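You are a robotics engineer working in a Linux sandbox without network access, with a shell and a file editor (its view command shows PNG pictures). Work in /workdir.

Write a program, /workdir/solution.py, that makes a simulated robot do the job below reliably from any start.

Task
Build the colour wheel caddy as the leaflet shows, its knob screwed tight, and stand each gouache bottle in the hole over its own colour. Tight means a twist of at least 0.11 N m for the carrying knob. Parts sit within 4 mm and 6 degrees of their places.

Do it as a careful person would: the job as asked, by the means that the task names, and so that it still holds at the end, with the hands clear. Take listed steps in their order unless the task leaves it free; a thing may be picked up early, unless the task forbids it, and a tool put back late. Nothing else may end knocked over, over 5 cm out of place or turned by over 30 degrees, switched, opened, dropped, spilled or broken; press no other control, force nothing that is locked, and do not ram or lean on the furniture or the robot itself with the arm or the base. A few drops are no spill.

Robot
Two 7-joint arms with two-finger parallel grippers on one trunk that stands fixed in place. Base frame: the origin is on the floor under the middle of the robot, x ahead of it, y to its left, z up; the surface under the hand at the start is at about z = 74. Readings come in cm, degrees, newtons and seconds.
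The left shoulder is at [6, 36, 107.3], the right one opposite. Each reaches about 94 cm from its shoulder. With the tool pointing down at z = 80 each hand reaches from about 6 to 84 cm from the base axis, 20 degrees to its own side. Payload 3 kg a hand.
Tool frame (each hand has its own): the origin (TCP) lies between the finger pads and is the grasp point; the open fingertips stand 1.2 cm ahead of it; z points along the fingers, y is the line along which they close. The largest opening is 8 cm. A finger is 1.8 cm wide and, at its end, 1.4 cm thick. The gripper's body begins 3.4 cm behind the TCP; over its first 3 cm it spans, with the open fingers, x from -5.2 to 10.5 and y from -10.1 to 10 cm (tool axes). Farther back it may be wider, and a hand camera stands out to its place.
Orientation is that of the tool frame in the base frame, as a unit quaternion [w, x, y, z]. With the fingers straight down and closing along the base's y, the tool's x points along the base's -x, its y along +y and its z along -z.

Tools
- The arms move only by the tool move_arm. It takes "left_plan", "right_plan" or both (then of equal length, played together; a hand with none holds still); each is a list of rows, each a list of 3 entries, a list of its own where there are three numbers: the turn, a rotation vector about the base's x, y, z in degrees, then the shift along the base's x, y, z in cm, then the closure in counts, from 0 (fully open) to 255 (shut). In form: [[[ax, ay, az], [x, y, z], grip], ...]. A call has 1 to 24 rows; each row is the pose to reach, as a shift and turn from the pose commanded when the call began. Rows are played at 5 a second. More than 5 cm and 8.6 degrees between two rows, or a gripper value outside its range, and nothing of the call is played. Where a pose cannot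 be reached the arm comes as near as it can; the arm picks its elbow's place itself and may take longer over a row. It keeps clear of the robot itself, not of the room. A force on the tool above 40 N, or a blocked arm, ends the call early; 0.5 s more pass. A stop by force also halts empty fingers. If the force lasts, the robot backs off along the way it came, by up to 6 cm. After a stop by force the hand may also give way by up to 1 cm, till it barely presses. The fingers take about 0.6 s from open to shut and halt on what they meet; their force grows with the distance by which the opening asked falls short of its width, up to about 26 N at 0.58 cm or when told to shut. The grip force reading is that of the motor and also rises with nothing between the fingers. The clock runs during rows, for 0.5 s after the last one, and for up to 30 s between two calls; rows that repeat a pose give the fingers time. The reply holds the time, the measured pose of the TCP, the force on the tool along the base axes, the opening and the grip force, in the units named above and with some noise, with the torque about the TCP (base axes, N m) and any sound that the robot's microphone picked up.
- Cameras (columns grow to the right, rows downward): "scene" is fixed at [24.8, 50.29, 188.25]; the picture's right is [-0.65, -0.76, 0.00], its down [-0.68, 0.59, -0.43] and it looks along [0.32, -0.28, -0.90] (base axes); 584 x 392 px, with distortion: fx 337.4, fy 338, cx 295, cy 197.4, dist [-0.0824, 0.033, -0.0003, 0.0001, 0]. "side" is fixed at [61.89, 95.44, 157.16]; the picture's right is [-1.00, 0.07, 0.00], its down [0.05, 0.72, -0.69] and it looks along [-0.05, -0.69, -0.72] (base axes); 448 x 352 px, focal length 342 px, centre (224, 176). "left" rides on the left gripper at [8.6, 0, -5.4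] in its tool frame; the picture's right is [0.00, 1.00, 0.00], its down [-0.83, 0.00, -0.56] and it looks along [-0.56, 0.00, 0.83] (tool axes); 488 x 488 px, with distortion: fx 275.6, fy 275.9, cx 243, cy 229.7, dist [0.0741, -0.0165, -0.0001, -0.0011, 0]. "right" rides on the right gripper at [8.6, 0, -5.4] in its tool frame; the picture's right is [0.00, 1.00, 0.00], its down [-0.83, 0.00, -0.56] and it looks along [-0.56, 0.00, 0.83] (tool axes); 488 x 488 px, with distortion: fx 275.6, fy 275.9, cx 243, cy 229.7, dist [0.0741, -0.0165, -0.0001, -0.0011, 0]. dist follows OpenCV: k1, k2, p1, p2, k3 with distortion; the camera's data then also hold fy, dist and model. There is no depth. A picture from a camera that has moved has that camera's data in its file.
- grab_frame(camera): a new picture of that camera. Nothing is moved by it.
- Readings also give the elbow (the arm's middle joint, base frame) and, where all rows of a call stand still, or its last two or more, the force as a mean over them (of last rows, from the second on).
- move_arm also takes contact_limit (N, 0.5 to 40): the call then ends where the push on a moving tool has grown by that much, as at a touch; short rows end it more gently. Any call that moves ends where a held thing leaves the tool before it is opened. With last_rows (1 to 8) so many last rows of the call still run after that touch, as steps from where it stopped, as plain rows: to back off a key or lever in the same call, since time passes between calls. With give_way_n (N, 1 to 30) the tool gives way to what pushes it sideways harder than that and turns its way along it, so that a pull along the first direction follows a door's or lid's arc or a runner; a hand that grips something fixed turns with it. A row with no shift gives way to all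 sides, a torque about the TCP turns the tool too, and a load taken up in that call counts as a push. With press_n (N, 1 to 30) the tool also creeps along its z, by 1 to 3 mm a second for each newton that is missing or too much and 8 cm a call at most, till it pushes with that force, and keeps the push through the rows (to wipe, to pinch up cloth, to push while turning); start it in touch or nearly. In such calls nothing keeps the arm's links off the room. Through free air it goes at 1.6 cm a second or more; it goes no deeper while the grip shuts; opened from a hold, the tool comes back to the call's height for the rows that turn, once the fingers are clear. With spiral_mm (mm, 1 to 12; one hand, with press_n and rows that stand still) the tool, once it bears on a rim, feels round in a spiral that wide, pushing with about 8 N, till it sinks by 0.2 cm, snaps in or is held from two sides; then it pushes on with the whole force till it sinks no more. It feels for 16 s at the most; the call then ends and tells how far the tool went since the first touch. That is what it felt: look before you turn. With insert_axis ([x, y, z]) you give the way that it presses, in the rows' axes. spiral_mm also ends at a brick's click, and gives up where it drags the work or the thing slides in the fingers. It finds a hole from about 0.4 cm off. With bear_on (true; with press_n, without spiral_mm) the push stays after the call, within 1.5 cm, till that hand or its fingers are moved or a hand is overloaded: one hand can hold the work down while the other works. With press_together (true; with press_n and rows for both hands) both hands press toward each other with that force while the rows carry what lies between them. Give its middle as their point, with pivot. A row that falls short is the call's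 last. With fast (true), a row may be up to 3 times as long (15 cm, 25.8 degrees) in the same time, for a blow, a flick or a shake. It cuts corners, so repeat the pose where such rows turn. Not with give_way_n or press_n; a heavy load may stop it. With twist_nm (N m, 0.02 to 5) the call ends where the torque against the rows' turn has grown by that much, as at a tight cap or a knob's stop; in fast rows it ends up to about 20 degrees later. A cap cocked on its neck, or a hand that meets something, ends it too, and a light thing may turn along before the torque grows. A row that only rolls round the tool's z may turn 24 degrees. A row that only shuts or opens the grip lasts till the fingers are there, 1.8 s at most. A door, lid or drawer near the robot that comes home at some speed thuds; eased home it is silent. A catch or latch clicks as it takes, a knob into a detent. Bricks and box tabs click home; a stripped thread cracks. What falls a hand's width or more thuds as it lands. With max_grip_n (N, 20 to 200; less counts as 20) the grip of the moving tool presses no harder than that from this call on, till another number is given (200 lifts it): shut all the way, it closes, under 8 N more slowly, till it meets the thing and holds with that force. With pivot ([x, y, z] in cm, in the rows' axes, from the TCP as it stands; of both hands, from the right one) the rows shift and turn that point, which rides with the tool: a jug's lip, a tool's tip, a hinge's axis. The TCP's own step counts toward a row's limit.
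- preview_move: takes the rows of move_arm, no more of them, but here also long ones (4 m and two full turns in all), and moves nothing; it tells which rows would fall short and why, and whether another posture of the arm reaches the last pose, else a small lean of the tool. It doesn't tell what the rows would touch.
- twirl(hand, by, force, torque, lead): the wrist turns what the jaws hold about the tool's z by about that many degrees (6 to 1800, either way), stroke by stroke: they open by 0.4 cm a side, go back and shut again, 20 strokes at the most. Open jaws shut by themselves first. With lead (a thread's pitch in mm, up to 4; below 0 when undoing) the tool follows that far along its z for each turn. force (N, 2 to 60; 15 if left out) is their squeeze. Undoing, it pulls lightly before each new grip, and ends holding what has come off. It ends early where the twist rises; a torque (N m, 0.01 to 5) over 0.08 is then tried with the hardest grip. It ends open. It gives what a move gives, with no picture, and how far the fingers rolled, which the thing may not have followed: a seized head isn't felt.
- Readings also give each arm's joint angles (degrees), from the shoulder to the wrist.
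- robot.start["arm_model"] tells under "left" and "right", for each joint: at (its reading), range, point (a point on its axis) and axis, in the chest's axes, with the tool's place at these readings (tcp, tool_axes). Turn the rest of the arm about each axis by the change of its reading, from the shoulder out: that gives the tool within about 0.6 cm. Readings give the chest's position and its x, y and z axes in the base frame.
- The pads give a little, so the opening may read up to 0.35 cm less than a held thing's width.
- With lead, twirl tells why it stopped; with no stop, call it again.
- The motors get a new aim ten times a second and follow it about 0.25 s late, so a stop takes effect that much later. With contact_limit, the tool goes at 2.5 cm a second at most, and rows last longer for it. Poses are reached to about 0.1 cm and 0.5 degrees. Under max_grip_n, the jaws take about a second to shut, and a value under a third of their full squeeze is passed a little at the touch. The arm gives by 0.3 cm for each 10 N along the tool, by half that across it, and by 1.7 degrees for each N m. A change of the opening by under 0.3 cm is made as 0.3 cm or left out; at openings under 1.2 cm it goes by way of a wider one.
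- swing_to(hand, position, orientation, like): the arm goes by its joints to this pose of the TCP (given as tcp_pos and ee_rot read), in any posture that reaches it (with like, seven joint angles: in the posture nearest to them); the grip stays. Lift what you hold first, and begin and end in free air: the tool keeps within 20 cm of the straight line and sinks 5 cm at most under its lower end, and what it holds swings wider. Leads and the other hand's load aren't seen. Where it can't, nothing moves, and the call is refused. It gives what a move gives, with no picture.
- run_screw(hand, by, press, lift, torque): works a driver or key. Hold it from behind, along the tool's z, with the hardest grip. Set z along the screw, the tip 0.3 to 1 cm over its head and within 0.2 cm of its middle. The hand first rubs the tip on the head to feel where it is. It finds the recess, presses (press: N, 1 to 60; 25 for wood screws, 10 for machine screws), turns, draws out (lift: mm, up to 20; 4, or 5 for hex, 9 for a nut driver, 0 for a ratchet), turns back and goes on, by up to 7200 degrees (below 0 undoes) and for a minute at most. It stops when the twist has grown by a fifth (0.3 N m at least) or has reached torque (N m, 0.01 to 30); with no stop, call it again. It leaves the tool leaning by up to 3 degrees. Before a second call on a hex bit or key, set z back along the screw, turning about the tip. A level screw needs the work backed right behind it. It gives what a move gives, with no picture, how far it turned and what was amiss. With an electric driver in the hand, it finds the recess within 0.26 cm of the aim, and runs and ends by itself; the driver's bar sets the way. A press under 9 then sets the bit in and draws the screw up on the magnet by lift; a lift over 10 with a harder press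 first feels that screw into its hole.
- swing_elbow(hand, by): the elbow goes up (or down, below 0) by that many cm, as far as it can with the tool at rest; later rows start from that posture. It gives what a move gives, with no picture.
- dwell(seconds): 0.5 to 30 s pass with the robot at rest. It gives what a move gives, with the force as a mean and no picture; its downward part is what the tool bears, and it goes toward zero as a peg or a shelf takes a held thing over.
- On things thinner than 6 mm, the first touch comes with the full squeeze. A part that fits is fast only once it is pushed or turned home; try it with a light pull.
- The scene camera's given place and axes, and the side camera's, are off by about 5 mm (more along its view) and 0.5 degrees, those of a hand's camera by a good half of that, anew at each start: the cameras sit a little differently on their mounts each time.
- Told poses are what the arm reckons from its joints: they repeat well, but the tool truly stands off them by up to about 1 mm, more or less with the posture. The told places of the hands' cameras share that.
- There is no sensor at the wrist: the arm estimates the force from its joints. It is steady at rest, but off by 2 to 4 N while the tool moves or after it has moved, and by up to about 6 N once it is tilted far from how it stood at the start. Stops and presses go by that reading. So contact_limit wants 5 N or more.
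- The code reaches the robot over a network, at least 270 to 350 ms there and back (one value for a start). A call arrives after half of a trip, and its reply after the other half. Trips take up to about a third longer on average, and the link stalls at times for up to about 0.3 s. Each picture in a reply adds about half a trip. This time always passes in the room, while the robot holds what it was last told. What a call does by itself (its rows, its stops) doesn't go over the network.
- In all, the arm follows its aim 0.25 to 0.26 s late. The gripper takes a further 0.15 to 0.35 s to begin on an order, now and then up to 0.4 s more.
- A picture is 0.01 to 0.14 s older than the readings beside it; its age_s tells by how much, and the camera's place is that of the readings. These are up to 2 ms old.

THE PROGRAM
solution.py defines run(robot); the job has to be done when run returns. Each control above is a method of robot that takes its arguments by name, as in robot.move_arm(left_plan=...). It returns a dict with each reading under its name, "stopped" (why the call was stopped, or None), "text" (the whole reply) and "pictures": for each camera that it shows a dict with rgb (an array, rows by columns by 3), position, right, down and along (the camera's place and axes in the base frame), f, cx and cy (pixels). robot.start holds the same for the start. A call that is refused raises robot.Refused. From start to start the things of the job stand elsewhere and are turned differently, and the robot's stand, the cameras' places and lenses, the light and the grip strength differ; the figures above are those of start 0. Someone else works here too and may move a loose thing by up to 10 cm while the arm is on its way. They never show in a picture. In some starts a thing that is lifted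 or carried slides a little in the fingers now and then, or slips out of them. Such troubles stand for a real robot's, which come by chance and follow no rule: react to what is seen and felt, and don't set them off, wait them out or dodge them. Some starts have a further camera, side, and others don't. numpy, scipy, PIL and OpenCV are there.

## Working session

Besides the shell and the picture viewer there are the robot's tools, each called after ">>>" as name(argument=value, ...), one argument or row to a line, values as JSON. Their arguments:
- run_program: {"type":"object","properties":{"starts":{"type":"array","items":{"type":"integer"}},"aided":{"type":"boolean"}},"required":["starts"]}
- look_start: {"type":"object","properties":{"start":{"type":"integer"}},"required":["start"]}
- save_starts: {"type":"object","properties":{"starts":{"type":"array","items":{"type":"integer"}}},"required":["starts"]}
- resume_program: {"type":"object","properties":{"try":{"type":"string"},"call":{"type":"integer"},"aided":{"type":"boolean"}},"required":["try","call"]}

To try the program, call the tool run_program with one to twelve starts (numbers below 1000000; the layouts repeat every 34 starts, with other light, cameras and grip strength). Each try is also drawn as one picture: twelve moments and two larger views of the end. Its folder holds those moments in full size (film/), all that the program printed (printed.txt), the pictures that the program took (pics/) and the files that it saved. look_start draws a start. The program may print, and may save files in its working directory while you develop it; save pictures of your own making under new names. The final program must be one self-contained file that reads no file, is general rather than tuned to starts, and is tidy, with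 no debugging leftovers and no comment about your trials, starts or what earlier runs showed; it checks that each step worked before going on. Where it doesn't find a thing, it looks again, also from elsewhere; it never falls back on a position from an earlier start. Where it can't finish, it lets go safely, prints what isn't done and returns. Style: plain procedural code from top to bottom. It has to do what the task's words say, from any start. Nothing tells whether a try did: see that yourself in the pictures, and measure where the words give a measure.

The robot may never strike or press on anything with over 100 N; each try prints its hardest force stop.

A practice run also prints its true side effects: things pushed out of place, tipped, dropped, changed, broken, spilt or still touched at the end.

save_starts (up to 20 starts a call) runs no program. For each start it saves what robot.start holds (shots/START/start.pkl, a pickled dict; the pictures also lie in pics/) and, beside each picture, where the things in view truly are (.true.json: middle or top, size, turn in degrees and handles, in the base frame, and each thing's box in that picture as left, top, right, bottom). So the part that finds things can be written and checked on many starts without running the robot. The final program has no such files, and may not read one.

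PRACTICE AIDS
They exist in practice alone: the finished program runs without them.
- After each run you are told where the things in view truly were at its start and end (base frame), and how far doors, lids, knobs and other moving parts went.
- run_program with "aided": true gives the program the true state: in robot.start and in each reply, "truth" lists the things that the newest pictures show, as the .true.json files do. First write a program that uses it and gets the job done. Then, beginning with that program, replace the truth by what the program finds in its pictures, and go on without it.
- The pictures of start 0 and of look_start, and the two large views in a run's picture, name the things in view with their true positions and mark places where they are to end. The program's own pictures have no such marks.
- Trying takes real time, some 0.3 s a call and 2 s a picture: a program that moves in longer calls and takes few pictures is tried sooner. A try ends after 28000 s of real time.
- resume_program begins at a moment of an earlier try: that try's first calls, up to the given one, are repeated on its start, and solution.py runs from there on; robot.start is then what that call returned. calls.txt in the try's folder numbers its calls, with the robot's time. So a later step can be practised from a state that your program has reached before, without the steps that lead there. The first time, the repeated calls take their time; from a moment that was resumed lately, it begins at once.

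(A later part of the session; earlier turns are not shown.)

>>> run_program(
  starts=[400,401,402,403,404,405,406,407,408,409,410,411],
  aided=false,
)

```text
start 400: the program ran to its end; ended at 2822 s after 1064 calls; force stops 0; side effects: none; picture: runs/065_start400/film.png
truly, at the start (base frame, cm): colour wheel base middle [65.1, 16.3, 79.7], turned 90.0 degrees; spacer pillar middle [53.3, 45.2, 77.8], turned 85.0 degrees; spacer pillar middle [56.6, 40.9, 77.8], turned -89.0 degrees; spacer pillar middle [48.8, 38.1, 77.3], turned 92.0 degrees; spacer pillar middle [42.1, 12.1, 77.3], turned 14.0 degrees; guide plate middle [73.4, 43.3, 76.2], turned -141.0 degrees; red gouache bottle middle [92.3, -22.7, 76.1], turned 91.0 degrees; orange gouache bottle middle [79.7, 27.2, 79.9], turned 177.0 degrees; yellow gouache bottle middle [65.6, -22.0, 79.9], turned 26.0 degrees; green gouache bottle middle [90.4, -8.4, 76.1], turned -89.0 degrees; teal gouache bottle middle [68.4, -9.7, 79.9], turned -160.0 degrees; blue gouache bottle middle [80.6, 9.5, 79.9], turned 62.0 degrees; purple gouache bottle middle [73.7, -9.2, 79.9], turned 65.0 degrees; pink gouache bottle middle [75.6, -22.8, 79.9], turned 33.0 degrees; carrying knob middle [53.0, -11.0, 76.5], turned -121.0 degrees; caddy project board middle [69.0, 14.0, 75.5], turned -89.0 degrees
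truly, at the end (base frame, cm): colour wheel base middle [64.3, 16.3, 79.7], turned 78.0 degrees; spacer pillar middle [66.0, 13.6, 79.1], turned 17.0 degrees; spacer pillar middle [62.5, 18.9, 79.1], turned -117.0 degrees; spacer pillar middle [67.0, 18.0, 79.1], turned 105.0 degrees; spacer pillar middle [61.6, 14.5, 79.1], turned -29.0 degrees; guide plate middle [64.3, 16.2, 82.0], turned 169.0 degrees; red gouache bottle middle [92.3, -22.7, 76.1], turned 91.0 degrees; orange gouache bottle middle [79.7, 27.2, 79.9], turned 177.0 degrees; yellow gouache bottle middle [65.7, -22.0, 79.9], turned 26.0 degrees; green gouache bottle middle [90.4, -8.4, 76.1], turned -89.0 degrees; teal gouache bottle middle [68.5, -9.8, 79.9], turned -160.0 degrees; blue gouache bottle middle [80.7, 9.4, 79.9], turned 62.0 degrees; purple gouache bottle middle [73.8, -9.2, 79.9], turned 65.0 degrees; pink gouache bottle middle [75.6, -22.8, 79.9], turned 33.0 degrees; carrying knob middle [64.3, 16.3, 86.1], turned -125.0 degrees
Mishap: the knob is not tight yet
Mishap: the caddy was not found again
Mishap: the caddy was not found again
Mishap: the caddy was not found again
Mishap: the caddy was not found again
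Mishap: the caddy was not found again
Mishap: the caddy was not found again
Mishap: the caddy was not found again
Mishap: the caddy was not found again
Mishap: the caddy was not found again
Mishap: the caddy was not found again
Mishap: the caddy was not found again
Mishap: the caddy was not found again
Mishap: the caddy was not found again
Mishap: the caddy was not found again
Mishap: the caddy was not found again
Mishap: the caddy was not found again
Mishap: the caddy was not found again
Mishap: the caddy was not found again
Mishap: the caddy was not found again
Mishap: the caddy was not found again
Mishap: the caddy was not found again
Mishap: the caddy was not found again
Mishap: the caddy was not found again
Mishap: the caddy was not found again
Mishap: the caddy was not found again
Mishap: the caddy was not found again
Mishap: the caddy was not found again
Mishap: the caddy was not found again
Mishap: the caddy was not found again
Mishap: the caddy was not found again
Not done: plate, green, yellow, orange, red, pink, purple, blue, teal, the knob's tightening

start 401: the program ran to its end; ended at 1864 s after 953 calls; force stops 0; side effects: none; picture: runs/065_start401/film.png
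truly, at the start (base frame, cm): colour wheel base middle [68.4, 12.8, 79.7], turned 15.0 degrees; spacer pillar middle [42.5, 51.8, 77.3], turned -113.0 degrees; spacer pillar middle [48.0, 29.7, 77.3], turned 44.0 degrees; spacer pillar middle [60.9, 29.2, 77.8], turned -20.0 degrees; spacer pillar middle [45.5, 8.7, 77.3], turned 71.0 degrees; guide plate middle [67.7, 43.5, 76.2], turned 175.0 degrees; red gouache bottle middle [84.4, -30.2, 79.3], turned -39.0 degrees; orange gouache bottle middle [67.9, -3.1, 79.9], turned 17.0 degrees; yellow gouache bottle middle [70.9, -34.6, 76.1], turned 0.0 degrees; green gouache bottle middle [92.4, -13.2, 76.1], turned 97.0 degrees; teal gouache bottle middle [78.1, -20.8, 79.9], turned -140.0 degrees; blue gouache bottle middle [72.2, -9.4, 79.9], turned 15.0 degrees; purple gouache bottle middle [78.7, -34.0, 76.8], turned -15.0 degrees; pink gouache bottle middle [69.8, -20.3, 79.9], turned -10.0 degrees; carrying knob middle [57.7, -15.1, 76.7], turned 175.0 degrees; caddy project board middle [67.3, 9.7, 75.5], turned -86.0 degrees
truly, at the end (base frame, cm): colour wheel base middle [68.4, 12.8, 79.7], turned 16.0 degrees; spacer pillar middle [71.2, 11.3, 79.1], turned -157.0 degrees; spacer pillar middle [66.8, 10.0, 79.1], turned -35.0 degrees; spacer pillar middle [69.9, 15.6, 79.1], turned 21.0 degrees; spacer pillar middle [65.6, 14.4, 79.1], turned 112.0 degrees; guide plate middle [68.4, 12.8, 82.0], turned 106.0 degrees; red gouache bottle middle [66.6, 19.0, 81.1], turned -53.0 degrees; orange gouache bottle middle [62.8, 15.9, 81.1], turned 27.0 degrees; yellow gouache bottle middle [62.2, 11.0, 81.1], turned -172.0 degrees; green gouache bottle middle [65.2, 7.2, 81.1], turned -69.0 degrees; teal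 gouache bottle middle [70.1, 6.6, 81.1], turned -124.0 degrees; blue gouache bottle middle [74.0, 9.7, 81.1], turned 16.0 degrees; purple gouache bottle middle [74.5, 14.5, 81.1], turned 173.0 degrees; pink gouache bottle middle [71.5, 18.3, 81.1], turned -119.0 degrees; carrying knob middle [68.4, 12.8, 86.1], turned -72.0 degrees
The caddy is built and filled.

start 402: the program ran to its end; ended at 1609 s after 804 calls; force stops 0; side effects: none; picture: runs/065_start402/film.png
truly, at the start (base frame, cm): colour wheel base middle [65.4, -4.9, 79.1], turned -95.0 degrees; spacer pillar middle [49.7, 37.0, 76.6], turned -99.0 degrees; spacer pillar middle [61.5, 36.6, 76.6], turned -32.0 degrees; spacer pillar middle [48.2, 18.6, 76.6], turned -155.0 degrees; spacer pillar middle [44.9, -17.2, 76.6], turned -29.0 degrees; guide plate middle [76.6, 25.0, 75.5], turned -6.0 degrees; red gouache bottle middle [64.9, -37.4, 79.3], turned 26.0 degrees; orange gouache bottle middle [69.4, -24.2, 79.3], turned -165.0 degrees; yellow gouache bottle middle [72.5, -35.2, 79.3], turned 62.0 degrees; green gouache bottle middle [61.7, -50.3, 75.4], turned -5.0 degrees; teal gouache bottle middle [61.2, -18.5, 79.3], turned 30.0 degrees; blue gouache bottle middle [82.2, -10.1, 79.3], turned 148.0 degrees; purple gouache bottle middle [80.9, -34.4, 79.3], turned -128.0 degrees; pink gouache bottle middle [64.9, -50.6, 76.1], turned 178.0 degrees; carrying knob middle [50.9, -28.9, 76.0], turned -79.0 degrees; caddy project board middle [67.4, -5.0, 74.7], turned -95.0 degrees
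truly, at the end (base frame, cm): colour wheel base middle [65.3, -4.8, 79.1], turned -93.0 degrees; spacer pillar middle [62.9, -7.0, 78.5], turned 134.0 degrees; spacer pillar middle [63.1, -2.3, 78.5], turned -35.0 degrees; spacer pillar middle [67.8, -2.5, 78.5], turned -78.0 degrees; spacer pillar middle [67.6, -7.2, 78.5], turned -76.0 degrees; guide plate middle [65.4, -4.8, 81.5], turned -2.0 degrees; red gouache bottle middle [72.1, -5.1, 80.6], turned -21.0 degrees; orange gouache bottle middle [70.2, -0.2, 80.6], turned -107.0 degrees; yellow gouache bottle middle [65.6, 1.9, 80.6], turned 149.0 degrees; green gouache bottle middle [60.9, 0.1, 80.6], turned -119.0 degrees; teal gouache bottle middle [58.7, -4.4, 80.6], turned 56.0 degrees; blue gouache bottle middle [60.4, -9.3, 80.6], turned 160.0 degrees; purple gouache bottle middle [65.1, -11.5, 80.6], turned -86.0 degrees; pink gouache bottle middle [69.9, -9.8, 80.6], turned -84.0 degrees; carrying knob middle [65.4, -4.8, 85.8], turned -3.0 degrees
The caddy is built and filled.

start 403: the program ran to its end; ended at 1361 s after 710 calls; force stops 0; side effects: none; picture: runs/065_start403/film.png
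truly, at the start (base frame, cm): colour wheel base middle [66.9, 6.0, 79.8], turned -96.0 degrees; spacer pillar middle [53.2, 45.7, 77.2], turned 43.0 degrees; spacer pillar middle [46.3, 30.7, 77.2], turned 173.0 degrees; spacer pillar middle [49.9, 31.3, 77.2], turned -98.0 degrees; spacer pillar middle [60.0, 20.4, 77.8], turned 126.0 degrees; guide plate middle [73.1, 43.1, 76.1], turned -81.0 degrees; red gouache bottle middle [61.0, -32.6, 80.0], turned 73.0 degrees; orange gouache bottle middle [75.5, -13.9, 80.0], turned -170.0 degrees; yellow gouache bottle middle [63.3, -38.6, 76.0], turned -16.0 degrees; green gouache bottle middle [75.0, -33.5, 80.0], turned -180.0 degrees; teal gouache bottle middle [62.1, -12.5, 80.0], turned -96.0 degrees; blue gouache bottle middle [80.3, -0.7, 80.0], turned -62.0 degrees; purple gouache bottle middle [80.3, -21.1, 80.0], turned -136.0 degrees; pink gouache bottle middle [63.6, -19.7, 80.0], turned 36.0 degrees; carrying knob middle [48.9, -18.8, 76.5], turned 173.0 degrees; painted t-shirt middle [69.0, -48.5, 77.3], its own corners (two of the hem, then the upper outer ends) [[69.4, -40.4, 74.6], [69.0, -47.9, 74.6], [58.8, -52.3, 74.6], [77.2, -43.6, 74.6]], the middle of its top edge [66.0, -56.5, 74.9], 20% lying open
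truly, at the end (base frame, cm): colour wheel base middle [66.9, 6.1, 79.8], turned -94.0 degrees; spacer pillar middle [64.4, 3.8, 79.2], turned -85.0 degrees; spacer pillar middle [69.4, 8.3, 79.2], turned -125.0 degrees; spacer pillar middle [64.7, 8.6, 79.2], turned 73.0 degrees; spacer pillar middle [69.1, 3.5, 79.2], turned 72.0 degrees; guide plate middle [66.9, 6.1, 82.3], turned 175.0 degrees; red gouache bottle middle [73.6, 5.6, 81.3], turned -19.0 degrees; orange gouache bottle middle [72.0, 10.5, 81.3], turned 102.0 degrees; yellow gouache bottle middle [67.4, 12.7, 81.3], turned 121.0 degrees; green gouache bottle middle [62.5, 11.2, 81.3], turned -122.0 degrees; teal gouache bottle middle [60.2, 6.6, 81.3], turned -146.0 degrees; blue gouache bottle middle [61.8, 1.7, 81.3], turned 39.0 degrees; purple gouache bottle middle [66.4, -0.7, 81.3], turned -72.0 degrees; pink gouache bottle middle [71.3, 0.9, 81.3], turned 151.0 degrees; carrying knob middle [66.9, 6.1, 86.6], turned 140.0 degrees
The caddy is built and filled.

start 404: the program ran to its end; ended at 1437 s after 788 calls; force stops 0; side effects: none; picture: runs/065_start404/film.png
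truly, at the start (base frame, cm): colour wheel base middle [67.7, 8.6, 79.3], turned -92.0 degrees; spacer pillar middle [50.2, 41.9, 76.7], turned 45.0 degrees; spacer pillar middle [58.1, 29.9, 77.3], turned -23.0 degrees; spacer pillar middle [54.3, 33.8, 77.3], turned -57.0 degrees; spacer pillar middle [50.0, 15.8, 76.7], turned -17.0 degrees; guide plate middle [71.4, 40.9, 75.6], turned 93.0 degrees; red gouache bottle middle [70.1, -15.4, 79.5], turned 51.0 degrees; orange gouache bottle middle [83.3, -0.8, 79.5], turned 95.0 degrees; yellow gouache bottle middle [77.8, -38.5, 76.0], turned -2.0 degrees; green gouache bottle middle [81.4, -18.0, 79.5], turned 100.0 degrees; teal gouache bottle middle [75.5, -21.0, 79.5], turned 162.0 degrees; blue gouache bottle middle [69.5, -7.3, 79.5], turned 73.0 degrees; purple gouache bottle middle [63.6, -28.1, 79.5], turned -107.0 degrees; pink gouache bottle middle [92.4, -23.4, 75.5], turned 96.0 degrees; carrying knob middle [52.7, -13.8, 75.9], turned 179.0 degrees; caddy project board middle [69.7, 8.5, 74.8], turned -92.0 degrees
truly, at the end (base frame, cm): colour wheel base middle [67.8, 8.6, 79.3], turned -92.0 degrees; spacer pillar middle [70.3, 10.9, 78.7], turned 73.0 degrees; spacer pillar middle [70.1, 6.1, 78.7], turned -55.0 degrees; spacer pillar middle [65.5, 11.1, 78.7], turned -56.0 degrees; spacer pillar middle [65.4, 6.3, 78.7], turned -45.0 degrees; guide plate middle [67.8, 8.6, 81.8], turned -2.0 degrees; red gouache bottle middle [74.5, 8.4, 80.8], turned -39.0 degrees; orange gouache bottle middle [72.8, 13.2, 80.8], turned -7.0 degrees; yellow gouache bottle middle [68.1, 15.3, 80.8], turned 30.0 degrees; green gouache bottle middle [63.2, 13.5, 80.8], turned 67.0 degrees; teal gouache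 bottle middle [61.0, 8.9, 80.8], turned 149.0 degrees; blue gouache bottle middle [62.9, 4.0, 80.8], turned 115.0 degrees; purple gouache bottle middle [67.6, 1.8, 80.8], turned 12.0 degrees; pink gouache bottle middle [72.5, 3.6, 80.8], turned 128.0 degrees; carrying knob middle [67.8, 8.6, 86.1], turned 90.0 degrees
The caddy is built and filled.

start 405: the program ran to its end; ended at 3004 s after 1264 calls; force stops 0; side effects: caddy pillar0 on the floor; picture: runs/065_start405/film.png
truly, at the start (base frame, cm): colour wheel base middle [67.3, 3.7, 80.3], turned -95.0 degrees; spacer pillar middle [56.2, 38.7, 78.3], turned -169.0 degrees; spacer pillar middle [47.2, 24.4, 77.7], turned 44.0 degrees; spacer pillar middle [52.1, 29.5, 75.7], turned -93.0 degrees; spacer pillar middle [52.4, 20.9, 77.7], turned -45.0 degrees; guide plate middle [75.3, 39.4, 76.6], turned -90.0 degrees; red gouache bottle middle [71.6, -29.4, 80.4], turned -89.0 degrees; orange gouache bottle middle [81.3, -11.8, 80.4], turned -110.0 degrees; yellow gouache bottle middle [80.8, -36.1, 80.4], turned 9.0 degrees; green gouache bottle middle [80.6, -28.7, 80.4], turned -126.0 degrees; teal gouache bottle middle [67.7, -20.4, 80.4], turned -47.0 degrees; blue gouache bottle middle [82.8, -5.2, 80.4], turned -103.0 degrees; purple gouache bottle middle [62.3, -33.4, 80.4], turned 3.0 degrees; pink gouache bottle middle [58.2, -40.5, 76.6], turned 170.0 degrees; carrying knob middle [39.8, -11.1, 76.6], turned 122.0 degrees; painted t-shirt middle [68.7, -50.6, 77.9], its own corners (two of the hem, then the upper outer ends) [[69.2, -42.5, 75.1], [68.9, -50.1, 75.1], [58.6, -54.4, 75.1], [77.0, -45.8, 75.1]], the middle of its top edge [65.8, -58.7, 75.5],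 21% lying open
truly, at the end (base frame, cm): colour wheel base middle [67.3, 3.0, 80.3], turned -98.0 degrees; spacer pillar middle [-143.4, -32.5, 1.7], turned 43.0 degrees; spacer pillar middle [64.6, 1.1, 79.7], turned 134.0 degrees; spacer pillar middle [69.2, 0.4, 79.7], turned -141.0 degrees; spacer pillar middle [65.3, 5.7, 79.7], turned -138.0 degrees; guide plate middle [103.7, 31.2, 76.1], turned -105.0 degrees; red gouache bottle middle [71.6, -29.5, 80.4], turned -90.0 degrees; orange gouache bottle middle [44.1, 3.9, 79.9], turned -94.0 degrees; yellow gouache bottle middle [80.8, -36.2, 80.4], turned 9.0 degrees; green gouache bottle middle [80.6, -28.8, 80.4], turned -126.0 degrees; teal gouache bottle middle [67.7, -20.5, 80.4], turned -47.0 degrees; blue gouache bottle middle [38.1, 24.0, 79.9], turned 87.0 degrees; purple gouache bottle middle [62.4, -33.5, 80.4], turned 3.0 degrees; pink gouache bottle middle [58.2, -40.5, 76.6], turned 170.0 degrees; carrying knob middle [39.8, -11.1, 76.6], turned 122.0 degrees
Mishap: the caddy is not where it was
Mishap: a pillar nearby may have moved
Mishap: the pillar has slipped out of the fingers
Mishap: the pillar has slipped out of the fingers
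Mishap: the right arm touched something
Mishap: the right arm touched something
Mishap: the right arm touched something
Mishap: the pillar has slipped out of the fingers
Mishap: the pillar is not where it was
Mishap: the pillar is not where it was
Not done: pillar 1, plate, knob, green, yellow, orange, red, pink, purple, blue, teal, the knob's tightening

start 406: the program ran to its end; ended at 1321 s after 704 calls; force stops 0; side effects: none; picture: runs/065_start406/film.png
truly, at the start (base frame, cm): colour wheel base middle [67.5, 1.1, 79.1], turned -85.0 degrees; spacer pillar middle [55.7, 40.4, 76.6], turned 49.0 degrees; spacer pillar middle [58.4, 34.1, 77.2], turned -5.0 degrees; spacer pillar middle [58.2, 20.0, 77.2], turned 39.0 degrees; spacer pillar middle [48.0, 7.1, 76.6], turned 135.0 degrees; guide plate middle [73.3, 26.2, 75.5], turned -94.0 degrees; red gouache bottle middle [73.1, -26.6, 79.3], turned -26.0 degrees; orange gouache bottle middle [78.2, -11.9, 79.3], turned -44.0 degrees; yellow gouache bottle middle [69.7, -33.3, 79.3], turned -174.0 degrees; green gouache bottle middle [79.2, -28.8, 79.3], turned 6.0 degrees; teal gouache bottle middle [87.0, -28.9, 79.3], turned 29.0 degrees; blue gouache bottle middle [83.3, -5.3, 79.3], turned -14.0 degrees; purple gouache bottle middle [88.0, -23.1, 79.3], turned -19.0 degrees; pink gouache bottle middle [71.7, -45.1, 75.4], turned 5.0 degrees; carrying knob middle [63.1, -31.8, 76.0], turned 72.0 degrees; painted t-shirt middle [79.9, -51.7, 77.0], its own corners (two of the hem, then the upper outer ends) [[78.7, -43.9, 74.0], [80.3, -51.0, 74.0], [70.6, -57.6, 74.0], [87.1, -45.5, 74.0]], the middle of its top edge [78.5, -60.3, 74.4], 20% lying open
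truly, at the end (base frame, cm): colour wheel base middle [67.4, 1.1, 79.1], turned -83.0 degrees; spacer pillar middle [64.9, 3.1, 78.5], turned 46.0 degrees; spacer pillar middle [70.0, -0.9, 78.5], turned -88.0 degrees; spacer pillar middle [69.4, 3.7, 78.5], turned 96.0 degrees; spacer pillar middle [65.4, -1.5, 78.5], turned 63.0 degrees; guide plate middle [67.4, 1.1, 81.5], turned -83.0 degrees; red gouache bottle middle [73.9, 1.9, 80.6], turned -33.0 degrees; orange gouache bottle middle [71.4, 6.3, 80.6], turned -7.0 degrees; yellow gouache bottle middle [66.5, 7.7, 80.6], turned -31.0 degrees; green gouache bottle middle [62.2, 5.2, 80.6], turned -2.0 degrees; teal gouache bottle middle [60.8, 0.3, 80.6], turned 64.0 degrees; blue gouache bottle middle [63.3, -4.1, 80.6], turned 3.0 degrees; purple gouache bottle middle [68.2, -5.4, 80.6], turned 18.0 degrees; pink gouache bottle middle [72.6, -3.0, 80.6], turned 157.0 degrees; carrying knob middle [67.4, 1.1, 85.7], turned 54.0 degrees
The caddy is built and filled.

start 407: the program ran to its end; ended at 2795 s after 948 calls; force stops 0; side effects: none; picture: runs/065_start407/film.png
truly, at the start (base frame, cm): colour wheel base middle [79.6, 9.8, 79.6], turned 94.0 degrees; spacer pillar middle [57.0, 43.9, 77.2], turned 35.0 degrees; spacer pillar middle [56.1, 29.7, 77.2], turned 0.0 degrees; spacer pillar middle [57.2, 24.2, 77.2], turned -115.0 degrees; spacer pillar middle [49.9, -5.1, 77.2], turned 165.0 degrees; guide plate middle [77.9, 39.9, 76.1], turned 36.0 degrees; red gouache bottle middle [92.8, -27.6, 76.0], turned -94.0 degrees; orange gouache bottle middle [77.4, -10.4, 79.8], turned -175.0 degrees; yellow gouache bottle middle [68.6, -27.1, 79.8], turned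 -137.0 degrees; green gouache bottle middle [79.8, -22.5, 79.8], turned 15.0 degrees; teal gouache bottle middle [73.4, -20.8, 79.8], turned -50.0 degrees; blue gouache bottle middle [71.5, -12.7, 79.8], turned 22.0 degrees; purple gouache bottle middle [86.2, -20.2, 79.8], turned -40.0 degrees; pink gouache bottle middle [76.7, -33.2, 79.8], turned 123.0 degrees; carrying knob middle [62.1, -17.3, 76.6], turned 44.0 degrees; caddy project board middle [73.0, 3.3, 75.4], turned -92.0 degrees
truly, at the end (base frame, cm): colour wheel base middle [75.2, 13.0, 79.6], turned 91.0 degrees; spacer pillar middle [77.4, 15.3, 79.0], turned -84.0 degrees; spacer pillar middle [72.9, 15.2, 79.0], turned 6.0 degrees; spacer pillar middle [73.0, 10.8, 79.0], turned 151.0 degrees; spacer pillar middle [77.5, 10.8, 79.0], turned 145.0 degrees; guide plate middle [75.2, 13.0, 81.9], turned 1.0 degrees; red gouache bottle middle [98.4, -34.5, 76.0], turned 44.0 degrees; orange gouache bottle middle [70.9, 8.5, 81.0], turned -99.0 degrees; yellow gouache bottle middle [75.3, 6.7, 81.0], turned -107.0 degrees; green gouache bottle middle [79.7, 8.6, 81.0], turned -20.0 degrees; teal gouache bottle middle [73.4, -20.8, 79.8], turned -50.0 degrees; blue gouache bottle middle [71.5, -12.8, 79.8], turned 22.0 degrees; purple gouache bottle middle [46.0, 0.0, 79.2], turned -25.0 degrees; pink gouache bottle middle [76.7, -33.2, 79.8], turned 123.0 degrees; carrying knob middle [75.2, 13.0, 85.9], turned 37.0 degrees
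Mishap: the bottle is not where it was
Mishap: there is no way to bring the bottle to its place
Mishap: there is no way to bring the bottle to its place
Mishap: there is no way to bring the bottle to its place
Mishap: there is no way to bring the bottle to its place
Mishap: there is no way to bring the bottle to its place
Mishap: there is no way to bring the bottle to its place
Mishap: there is no way to bring the bottle to its place
Mishap: there is no way to bring the bottle to its place
Mishap: there is no way to bring the bottle to its place
Mishap: there is no way to bring the bottle to its place
Mishap: there is no way to bring the bottle to its place
Mishap: there is no way to bring the bottle to its place
Mishap: there is no way to bring the bottle to its place
Mishap: there is no way to bring the bottle to its place
Mishap: there is no way to bring the bottle to its place
Mishap: there is no way to bring the bottle to its place
Mishap: there is no way to bring the bottle to its place
Mishap: there is no way to bring the bottle to its place
Mishap: there is no way to bring the bottle to its place
Mishap: there is no way to bring the bottle to its place
Mishap: there is no way to bring the bottle to its place
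Mishap: there is no way to bring the bottle to its place
Mishap: there is no way to bring the bottle to its place
Mishap: there is no way to bring the bottle to its place
Mishap: there is no way to bring the bottle to its place
Mishap: there is no way to bring the bottle to its place
Mishap: there is no way to bring the bottle to its place
Mishap: there is no way to bring the bottle to its place
Mishap: there is no way to bring the bottle to its place
Mishap: there is no way to bring the bottle to its place
Not done: red, pink, purple, blue, teal

start 408: the program ran to its end; ended at 1598 s after 854 calls; force stops 0; side effects: none; picture: runs/065_start408/film.png
truly, at the start (base frame, cm): colour wheel base middle [62.1, 22.0, 79.4], turned 18.0 degrees; spacer pillar middle [35.8, 54.8, 76.8], turned 166.0 degrees; spacer pillar middle [41.1, 44.3, 76.8], turned -67.0 degrees; spacer pillar middle [32.6, 33.7, 76.8], turned 30.0 degrees; spacer pillar middle [44.1, 26.7, 74.8], turned 98.0 degrees; guide plate middle [66.3, 54.3, 75.7], turned -150.0 degrees; red gouache bottle middle [81.2, -5.6, 79.6], turned 145.0 degrees; orange gouache bottle middle [62.2, 5.6, 79.6], turned 154.0 degrees; yellow gouache bottle middle [65.2, -10.9, 79.6], turned 89.0 degrees; green gouache bottle middle [85.8, -18.5, 79.6], turned -27.0 degrees; teal gouache bottle middle [68.0, -28.0, 75.6], turned -175.0 degrees; blue gouache bottle middle [70.9, -0.8, 79.6], turned 101.0 degrees; purple gouache bottle middle [79.4, -11.8, 79.6], turned -36.0 degrees; pink gouache bottle middle [79.8, -26.3, 76.1], turned 15.0 degrees; carrying knob middle [59.3, -13.4, 76.2], turned 175.0 degrees; caddy project board middle [64.8, 19.0, 74.9], turned -84.0 degrees
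truly, at the end (base frame, cm): colour wheel base middle [62.1, 21.9, 79.4], turned 20.0 degrees; spacer pillar middle [59.1, 23.3, 78.8], turned -84.0 degrees; spacer pillar middle [65.2, 20.5, 78.8], turned -97.0 degrees; spacer pillar middle [63.6, 25.0, 78.8], turned 54.0 degrees; spacer pillar middle [60.7, 18.9, 78.8], turned -32.0 degrees; guide plate middle [62.1, 21.9, 81.9], turned -160.0 degrees; red gouache bottle middle [59.9, 28.3, 80.9], turned 49.0 degrees; orange gouache bottle middle [56.0, 24.8, 80.9], turned 169.0 degrees; yellow gouache bottle middle [55.7, 19.6, 80.9], turned 78.0 degrees; green gouache bottle middle [59.2, 15.7, 80.9], turned 38.0 degrees; teal gouache bottle middle [64.4, 15.6, 80.9], turned 80.0 degrees; blue gouache bottle middle [68.3, 19.0, 80.9], turned 106.0 degrees; purple gouache bottle middle [68.5, 24.2, 80.9], turned -146.0 degrees; pink gouache bottle middle [65.0, 28.1, 80.9], turned -44.0 degrees; carrying knob middle [62.1, 21.9, 86.2], turned 66.0 degrees
The caddy is built and filled.

start 409: the program ran to its end; ended at 1651 s after 813 calls; force stops 0; side effects: none; picture: runs/065_start409/film.png
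truly, at the start (base frame, cm): colour wheel base middle [72.5, 5.0, 79.3], turned 90.0 degrees; spacer pillar middle [67.5, 38.0, 77.3], turned -137.0 degrees; spacer pillar middle [52.1, 31.2, 76.7], turned -10.0 degrees; spacer pillar middle [55.7, 28.0, 76.7], turned -76.0 degrees; spacer pillar middle [53.2, -2.9, 76.7], turned -78.0 degrees; guide plate middle [82.5, 28.6, 75.6], turned 162.0 degrees; red gouache bottle middle [86.8, -35.3, 79.5], turned -137.0 degrees; orange gouache bottle middle [86.8, -1.9, 79.5], turned 78.0 degrees; yellow gouache bottle middle [68.8, -36.9, 79.5], turned 35.0 degrees; green gouache bottle middle [75.8, -29.8, 79.5], turned 58.0 degrees; teal gouache bottle middle [67.5, -28.4, 79.5], turned -121.0 degrees; blue gouache bottle middle [72.8, -13.3, 79.5], turned 80.0 degrees; purple gouache bottle middle [83.8, -23.1, 79.5], turned -110.0 degrees; pink gouache bottle middle [73.0, -22.7, 79.5], turned 104.0 degrees; carrying knob middle [49.6, -22.5, 75.5], turned 121.0 degrees; caddy project board middle [74.0, 1.2, 74.8], turned -96.0 degrees
truly, at the end (base frame, cm): colour wheel base middle [72.7, 5.1, 79.3], turned 91.0 degrees; spacer pillar middle [75.0, 7.5, 78.7], turned -77.0 degrees; spacer pillar middle [70.3, 2.6, 78.7], turned -109.0 degrees; spacer pillar middle [75.1, 2.7, 78.7], turned -138.0 degrees; spacer pillar middle [70.3, 7.4, 78.7], turned -42.0 degrees; guide plate middle [72.7, 5.1, 81.8], turned 91.0 degrees; red gouache bottle middle [65.9, 5.0, 80.8], turned -107.0 degrees; orange gouache bottle middle [68.0, 0.2, 80.8], turned 79.0 degrees; yellow gouache bottle middle [72.7, -1.7, 80.8], turned 67.0 degrees; green gouache bottle middle [77.5, 0.4, 80.8], turned 118.0 degrees; teal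 gouache bottle middle [79.4, 5.2, 80.8], turned -80.0 degrees; blue gouache bottle middle [77.5, 10.0, 80.8], turned 35.0 degrees; purple gouache bottle middle [72.6, 11.9, 80.8], turned 46.0 degrees; pink gouache bottle middle [67.8, 9.8, 80.8], turned 135.0 degrees; carrying knob middle [72.7, 5.1, 86.1], turned -154.0 degrees
Mishap: the pillar has slipped out of the fingers
Mishap: the pillar has slipped out of the fingers
Mishap: the bottle has slipped out of the fingers
Mishap: the bottle has slipped out of the fingers
The caddy is built and filled.

start 410: the program ran to its end; ended at 1521 s after 799 calls; force stops 0; side effects: none; picture: runs/065_start410/film.png
truly, at the start (base frame, cm): colour wheel base middle [64.7, 4.7, 79.1], turned 89.0 degrees; spacer pillar middle [49.2, 42.1, 77.2], turned -1.0 degrees; spacer pillar middle [46.7, 29.3, 76.7], turned 66.0 degrees; spacer pillar middle [47.1, 35.5, 76.7], turned -150.0 degrees; spacer pillar middle [46.7, 0.5, 76.7], turned -66.0 degrees; guide plate middle [68.3, 44.9, 75.7], turned -108.0 degrees; red gouache bottle middle [64.3, -12.8, 79.3], turned -65.0 degrees; orange gouache bottle middle [79.8, 1.9, 79.3], turned -33.0 degrees; yellow gouache bottle middle [89.1, -25.0, 75.6], turned -86.0 degrees; green gouache bottle middle [81.2, -12.1, 79.3], turned -81.0 degrees; teal gouache bottle middle [70.7, -28.6, 78.7], turned 22.0 degrees; blue gouache bottle middle [80.0, 9.5, 79.3], turned 170.0 degrees; purple gouache bottle middle [76.4, -14.8, 79.3], turned 167.0 degrees; pink gouache bottle middle [83.4, -28.1, 78.7], turned -87.0 degrees; carrying knob middle [57.0, -34.8, 75.6], turned -161.0 degrees; painted t-shirt middle [74.4, -41.7, 77.3], its own corners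 (two of the hem, then the upper outer ends) [[73.5, -33.8, 74.2], [74.8, -40.9, 74.2], [64.9, -47.2, 74.2], [81.8, -35.7, 74.2]], the middle of its top edge [72.7, -50.1, 74.6], 20% lying open
truly, at the end (base frame, cm): colour wheel base middle [64.8, 4.9, 79.1], turned 90.0 degrees; spacer pillar middle [62.6, 2.7, 78.5], turned -106.0 degrees; spacer pillar middle [67.0, 2.6, 78.5], turned 35.0 degrees; spacer pillar middle [67.1, 7.1, 78.5], turned -131.0 degrees; spacer pillar middle [62.6, 7.1, 78.5], turned -32.0 degrees; guide plate middle [64.8, 4.8, 81.4], turned 180.0 degrees; red gouache bottle middle [58.5, 4.9, 80.5], turned -51.0 degrees; orange gouache bottle middle [60.4, 0.5, 80.5], turned 26.0 degrees; yellow gouache bottle middle [64.8, -1.5, 80.5], turned -122.0 degrees; green gouache bottle middle [69.2, 0.3, 80.5], turned -51.0 degrees; teal gouache bottle middle [71.1, 4.8, 80.5], turned 22.0 degrees; blue gouache bottle middle [69.3, 9.2, 80.5], turned 98.0 degrees; purple gouache bottle middle [64.9, 11.1, 80.5], turned 152.0 degrees; pink gouache bottle middle [60.4, 9.4, 80.5], turned 36.0 degrees; carrying knob middle [64.8, 4.9, 85.4], turned -4.0 degrees
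Mishap: the bottle has slipped out of the fingers
The caddy is built and filled.

start 411: the program ran to its end; ended at 1200 s after 647 calls; force stops 0; side effects: none; picture: runs/065_start411/film.png
truly, at the start (base frame, cm): colour wheel base middle [69.0, 5.4, 80.0], turned -91.0 degrees; spacer pillar middle [57.9, 46.4, 77.3], turned 157.0 degrees; spacer pillar middle [54.9, 35.7, 77.9], turned 1.0 degrees; spacer pillar middle [63.0, 45.2, 77.9], turned -111.0 degrees; spacer pillar middle [49.4, 9.9, 77.3], turned -25.0 degrees; guide plate middle [75.0, 27.6, 76.2], turned 100.0 degrees; red gouache bottle middle [72.7, -33.0, 80.1], turned -31.0 degrees; orange gouache bottle middle [84.2, 3.9, 80.1], turned 119.0 degrees; yellow gouache bottle middle [73.6, -27.3, 80.1], turned -165.0 degrees; green gouache bottle middle [66.2, -33.2, 80.1], turned -105.0 degrees; teal gouache bottle middle [65.7, -27.3, 80.1], turned 116.0 degrees; blue gouache bottle middle [85.9, -7.6, 80.1], turned -162.0 degrees; purple gouache bottle middle [79.8, -27.9, 80.1], turned -167.0 degrees; pink gouache bottle middle [82.5, -34.3, 80.1], turned -63.0 degrees; carrying knob middle [53.0, -16.0, 76.6], turned 122.0 degrees; caddy project board middle [71.0, 5.3, 75.4], turned -91.0 degrees
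truly, at the end (base frame, cm): colour wheel base middle [69.1, 5.5, 80.0], turned -92.0 degrees; spacer pillar middle [66.9, 8.0, 79.3], turned 80.0 degrees; spacer pillar middle [71.6, 7.8, 79.3], turned 25.0 degrees; spacer pillar middle [71.4, 3.0, 79.3], turned 160.0 degrees; spacer pillar middle [66.7, 3.1, 79.3], turned -112.0 degrees; guide plate middle [69.2, 5.4, 82.4], turned 88.0 degrees; red gouache bottle middle [76.0, 5.2, 81.4], turned -24.0 degrees; orange gouache bottle middle [74.2, 10.1, 81.4], turned 32.0 degrees; yellow gouache bottle middle [69.4, 12.2, 81.4], turned -118.0 degrees; green gouache bottle middle [64.5, 10.4, 81.4], turned 88.0 degrees; teal gouache bottle middle [62.3, 5.7, 81.4], turned 144.0 degrees; blue gouache bottle middle [64.2, 0.8, 81.4], turned -134.0 degrees; purple gouache bottle middle [68.9, -1.4, 81.4], turned -139.0 degrees; pink gouache bottle middle [73.7, 0.4, 81.4], turned 49.0 degrees; carrying knob middle [69.1, 5.5, 86.8], turned 145.0 degrees
The caddy is built and filled.
```

```bash
cd /workdir && ls runs/065_start400 && ls runs/065_start400/pics | wc -l && head -5 runs/065_start400/calls.txt && cat dbg.py | head -150
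```

```text
calls.txt
film
film.png
pics
printed.txt
solution.py
916
1 2.4 s swing_to
2 4.6 s swing_to
3 5.0 s grab_frame
4 8.1 s swing_to
5 8.4 s grab_frame

# ---- development aids
import pickle, time, os
np.set_printoptions(precision=2, suppress=True, linewidth=200)
DBG = dict(n=0, log=None, truth=[], dumps=0, t0=time.time())
RESUME = None


def note(*a, brief=0, count=0, loud=0):
    if DBG["log"] is None:
        DBG["log"] = open("log.txt", "w", buffering=1)
    r = state.get("reading", {})
    if brief or count:
        DBG["n"] += 1
    if brief:
        h = a[1].get("hand") or DBG.get("hand", "left")
        a = (*a, *[x for h in HANDS if norm(np.array(r[h + "_tcp_pos"]) - park_place(h)) > 2 for x in (h[0], r[h + "_tcp_pos"], "F", r.get(h + "_mean force", r[h + "_wrist_force"]), "w", r[h + "_gripper_width"])], "STOP " + str(r["stopped"]) if r["stopped"] else "",
             {k: v for k, v in r.items() if not k.startswith(("left_", "right_", "chest", "left joints", "right joints", "stopped")) and k not in ("t", "text", "truth", "pictures", "stopped")} or "")
    line = "%4d t%6.1f r%4.0f " % (DBG["n"], r.get("t", 0), time.time() - DBG["t0"]) + " ".join(str(x) for x in a).replace("np.float64", "").replace("np.int64", "").replace("array", "")
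    DBG["log"].write(line + "\n")
    if loud > 1:
        print(line)


def truth_error(t):
    c = [x for x in DBG["truth"] if t["kind"] in x["name"]]
    if not c:
        return ""
    m = middle(t) + state["scale"] * {"plate": 0.5, "base": 2.6}.get(t["kind"], 0) * t["R"][:, 2]
    x = min(c, key=lambda x: norm(m - x["centre"]))
    return "TRUE[%s e%s tilt %.1f/%s]" % (x["name"].split()[0], m - x["centre"], tilt(t), x["tilt"])


def small(v):
    if isinstance(v, dict) and "image" in v:
        return dict({k: x for k, x in v.items() if k not in ("mask", "masked")}, image=np.round(v["image"]).astype(np.uint8))
    return type(v)(small(x) for x in v) if isinstance(v, (list, tuple)) else v


def dump(tag, data):
    DBG["dumps"] += 1
    pickle.dump((small(data), {k: v for k, v in state.items() if k not in ("robot", "cloth")}, DBG["truth"]), open("d_%s_%04d.pkl" % (tag, DBG["n"]), "wb"))


def checkpoint(tag):
    note("CHECKPOINT", tag)
    pickle.dump(({k: (np.float16(v) if k == "cloth" else v) for k, v in state.items() if k != "robot"}, DBG["n"]), open("c_%04d.pkl" % DBG["n"], "wb"))
    DBG.setdefault("tags", []).append(tag)
    return DBG["tags"][-DBG.get("patience", 18):] == [tag] * DBG.get("patience", 18)


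def resume(robot):
    grab = robot.grab_frame
    DBG["truth"] = robot.start.get("truth", [])

    def spy(**k):
        r = grab(**k)
        new = DBG["new"] = r.get("truth", [])
        DBG["truth"] = new + [x for x in DBG["truth"] if not any(x["name"] == y["name"] and ("pillar" not in x["name"] or norm(np.array(x["centre"]) - y["centre"]) < 6) for y in new)]
        return r
    robot.grab_frame = spy
    if RESUME:
        st, DBG["n"] = pickle.load(open(RESUME, "rb"))
        state.update(st, cloth=np.float32(st["cloth"]))
    return RESUME


def from_dump(robot, path):
    resume(robot)
    data, st, DBG["truth"] = pickle.load(open("/workdir/runs/" + path, "rb"))
    state.update(st, robot=robot, cloth=np.zeros(GRID.shape[:2], np.float32))
    if "left_tcp_pos" in robot.start:
        state["reading"] = robot.start
    return data


def tr(kind, near):
    x = min([x for x in DBG["new"] if kind in x["name"]] + [dict(centre=[0, 0, 0], tilt=99)], key=lambda x: norm(np.array(x["centre"]) - near))
    return x["centre"], x["tilt"]


def brief(*kinds):
    return " ".join("%s%s/%s/%s" % (x["name"].split()[-1][:3], x["centre"], x["tilt"], x.get("turn", x.get("yaw"))) for k in kinds for x in DBG["new"] if k in x["name"])


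def report():
    print("built", len(state["built"]), "calls", DBG["n"], "real %.0f" % (time.time() - DBG["t0"]))
```

```bash
cd /workdir && cat src/g_run.py
```

```text
# ---------------------------------------------------------------- the job

def inspect(thing):
    """Look closely at a thing that lies or is in doubt; false if it is not there."""
    views = look_at(middle(thing), 3, height=22)
    dump("inspect", (views, thing))  #D
    if views and not (follow(thing, views) and (thing["kind"] != "pillar" or thing["score"] > 0.45)):
        if thing["kind"] == "pillar":
            state["no pillar"].append(middle(thing))
        forget(thing)
        take_stock(views)
        return False
    for other in state["loose"]:
        if other is not thing and norm(middle(other) - middle(thing)) < 12 and len(in_sight(other, views)) > 1:
            follow(other, views)
    if thing["kind"] == "bottle":
        beside = on_grid(state["cloth"], point_on(thing, 7 * UP) + polar(3.5, np.arange(8) * 45.0)).max() > state["desk"] + 1
        thing["covered"] = beside or mean_likeness(side_colours(thing, views, others(thing), 5.5, 7), thing["paint"]) < 0.6
    thing["inspected"] = True
    return True


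def blockers(thing, planner):
    """The fewest things that have to go before a planner finds a plan for a thing; pillars come out again for what lies between them."""
    free = PILLARS * bool(on_base(thing) and "plate" not in state["built"])
    near = [t for t in others(thing) if t["kind"] in RIMS and ("slot" not in t or t["slot"] in free) and norm(middle(t) - middle(thing)) < 32]
    near.sort(key=lambda t: ("slot" not in t, -norm(middle(t) - middle(thing))))
    if not planner(thing, near):
        return []
    for other in list(near):
        fewer = [t for t in near if t is not other]
        if fewer and planner(thing, fewer):
            near = fewer
    return near


def cut_off():
    """The bottles that the filled caddy would make much harder to reach."""
    def ease(thing, things):
        return min(hold_costs(hand, levelled(thing), holds_on(thing), things, 8).min() for hand in HANDS)

    filled = [state["base"]] + [seat(slot) for slot in SLOTS]
    near = [t for t in loose("bottle") if not t.get("moves") and norm(t["c"] - state["base"]["c"]) < 35]
    return [t for t in near if ease(t, filled) > ease(t, caddy()) + 2.5]


def choices(*groups):
    """Things with a planner to try on each: the wanted ones, those in their way, rolling, and last the awkward grips."""
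    for wanted in groups:
        easy = [(thing, partial(plan_for, slots=slots, limit=AWKWARD)) for thing, slots in wanted]
        yield from easy
        for thing, planner in easy:
            for other in blockers(thing, planner):
                yield other, partial(plan_for, limit=AWKWARD)
        yield from ((thing, rolling_plan) for thing, _ in wanted if thing.get("rolls", 0) < 2)
        for thing, slots in wanted:
            for planner in (partial(plan_for, slots=slots), rolling_plan):
                yield thing, planner
                for other in blockers(thing, planner):
                    yield other, plan_for
                    yield from ((t, plan_for) for t in blockers(other, plan_for))
                    yield other, rolling_plan


def advance(slots):
    """Make one move, or take one look, that brings one of the slots nearer to being filled."""
    kind = kind_of(slots[0])
    things = sorted(loose(kind), key=lambda t: (
        len(t.get("tried", ())) // 2, not on_base(t), not t.get("moves"), not is_upright(t), t["score"] < 0.6))
    wanted = [(t, [t["paint"]] if kind == "bottle" else slots) for t in things if kind != "bottle" or t["paint"] in slots]
    early = cut_off() if kind == "knob" else stray_plates() or [t for t in things if kind == "pillar" and on_base(t)]
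    for thing, planner in choices([(t, slots * (t["kind"] == "pillar" and len(early) == 1)) for t in early], wanted):
        if not thing.get("inspected") and (tilt(thing) > 8 or thing["score"] < 0.6) and not inspect(thing):
            return
        plan = planner(thing)
        if plan:
            return carry_out(thing, plan) if "goal" in plan else roll_aside(thing, plan)
    for thing, _ in wanted:
        apart = norm(flat(middle(thing) - state["base"]["c"]))
        if not (thing.get("cramped") or on_base(thing)) and apart < 26:
            return thing.update(cramped=15 if apart < 14 else apart + 9)
    for thing in loose(kind) * (kind == "pillar"):
        state["no pillar"].append(middle(thing))
        forget(thing)
    if not lacking(kind):
        raise RuntimeError(f"there is no way to bring the {kind} to its place")
    search()


def carry_out(thing, plan):
    hand, goal = plan["hand"], plan["goal"]
    note("PLAN", thing["kind"], thing.get("paint"), middle(thing), "tilt %.0f" % tilt(thing), hand, plan["hold"], "cost %.1f" % plan["cost"], goal.get("slot"), goal["c"], tilt(goal).round())  #D
    if "slot" in thing:
        state["built"].remove(thing.pop("slot"))
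        state["loose"].append(thing)
    state["doubt"] = middle(thing)
    take(thing, plan)
    state["doubt"], state["fallen"], taken = None, None, state["held"]
    lift(hand)
    check_hold(hand)
    if norm(state["held"]["c"] - taken["c"]) > 1.4 and tilt(thing) < 3 and thing["kind"] != "pillar":
        lower_and_let_go(hand)
        raise RuntimeError(f"the {thing['kind']} slid to the fingertips and was put back")
    if "slot" in goal:
        put_in(hand, goal["slot"])
    else:
        set_down(hand, goal)


def recover():
    """After a mishap: free the hand, then see anew how the caddy and the things around the mishap are."""
    hand = max(HANDS, key=lambda h: norm(pose(h)[0] - park_place(h)))
    if state["held"]:
        put_aside(hand)
    place = pose(hand)[0] if state["doubt"] is None else state["doubt"]
    state["held"], state["doubt"] = None, None
    views = look_at(flat(place) + state["desk"] * UP, 4, height=31)
    find_lacking(views, [])
    views += check_caddy()
    take_stock(views, dropped=True)
    dump("recover", views)  #D


def build():
    """Work through the leaflet's steps, going back to any part that turns out not to sit."""
    mishaps, ready, troubled, checked = 0, False, False, 0
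    ready, troubled = bool(RESUME), DBG.get('troubled', False)  #D
    for _ in range(140):
        if checkpoint(state["built"][-1:]):  #D
            return  #D
        done = next((k for k, step in enumerate(STEPS) if not set(step) <= set(state["built"])), len(STEPS))
        try:
            if not ready:
                set_up()
                ready = True
            elif troubled:
                recover()
                troubled = False
            elif done > 2 and not state["tight"]:
                tighten()
            elif done in (0, 3, 4) and state["carries"] < 4 and norm(easier_place() - state["base"]["c"]) > 1.5:
                carry_caddy(easier_place())
            elif done == len(STEPS) and norm(state.get("caddy home", state["base"]["c"]) - state["base"]["c"]) > 3.2:
                carry_caddy(state["caddy home"])
            elif done in (1, len(STEPS)) and checked != done:
                check_caddy()
                checked = done
            elif done == len(STEPS):
                return
            else:
                checked = 0 if stray_plates() else min(checked, done)
                advance([slot for slot in STEPS[done] if slot not in state["built"]])
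        except (RuntimeError, state["robot"].Refused) as mishap:
            note("MISHAP", mishap, "at call", DBG["n"], loud=1)  #D
            print("Mishap:", mishap)  #F
            mishaps, troubled = mishaps + (1 if ready else 8), ready
        if mishaps > MISHAP_LIMIT or state["surveys"] > 8:
            return


def finish():
    """Let go of anything that is still held, and take both hands clear."""
    for hand in sorted(HANDS, key=lambda h: -norm(pose(h)[0] - park_place(h))):
        try:
            if state["held"] and state["held"]["hand"] == hand:
                lower_and_let_go(hand)
            park(hand)
        except (RuntimeError, state["robot"].Refused) as mishap:
            print("Mishap:", mishap)


def run(robot):
    state.update(robot=robot, reading=robot.start, held=None, fallen=None, doubt=None, built=[], tight=False, surveys=0, carries=0,
                 cloth=np.zeros(GRID.shape[:2], np.float32), grip={h: 0 for h in HANDS}, mounts={h: [] for h in HANDS})
    state["no pillar"] = []
    state["tints"] = {}  #D
    if resume(robot):  #D
        return build(), finish(), report()  #D
    state.update(arms=robot.start["arm_model"], chest=np.array(robot.start["chest position"]))
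    build()
    finish()
    missing = [slot for slot in SLOTS if slot not in state["built"]]
    missing += ["the knob's tightening"] * (not state["tight"])
    print("Not done: " + ", ".join(missing) if missing else "The caddy is built and filled.")
    report()  #D
```

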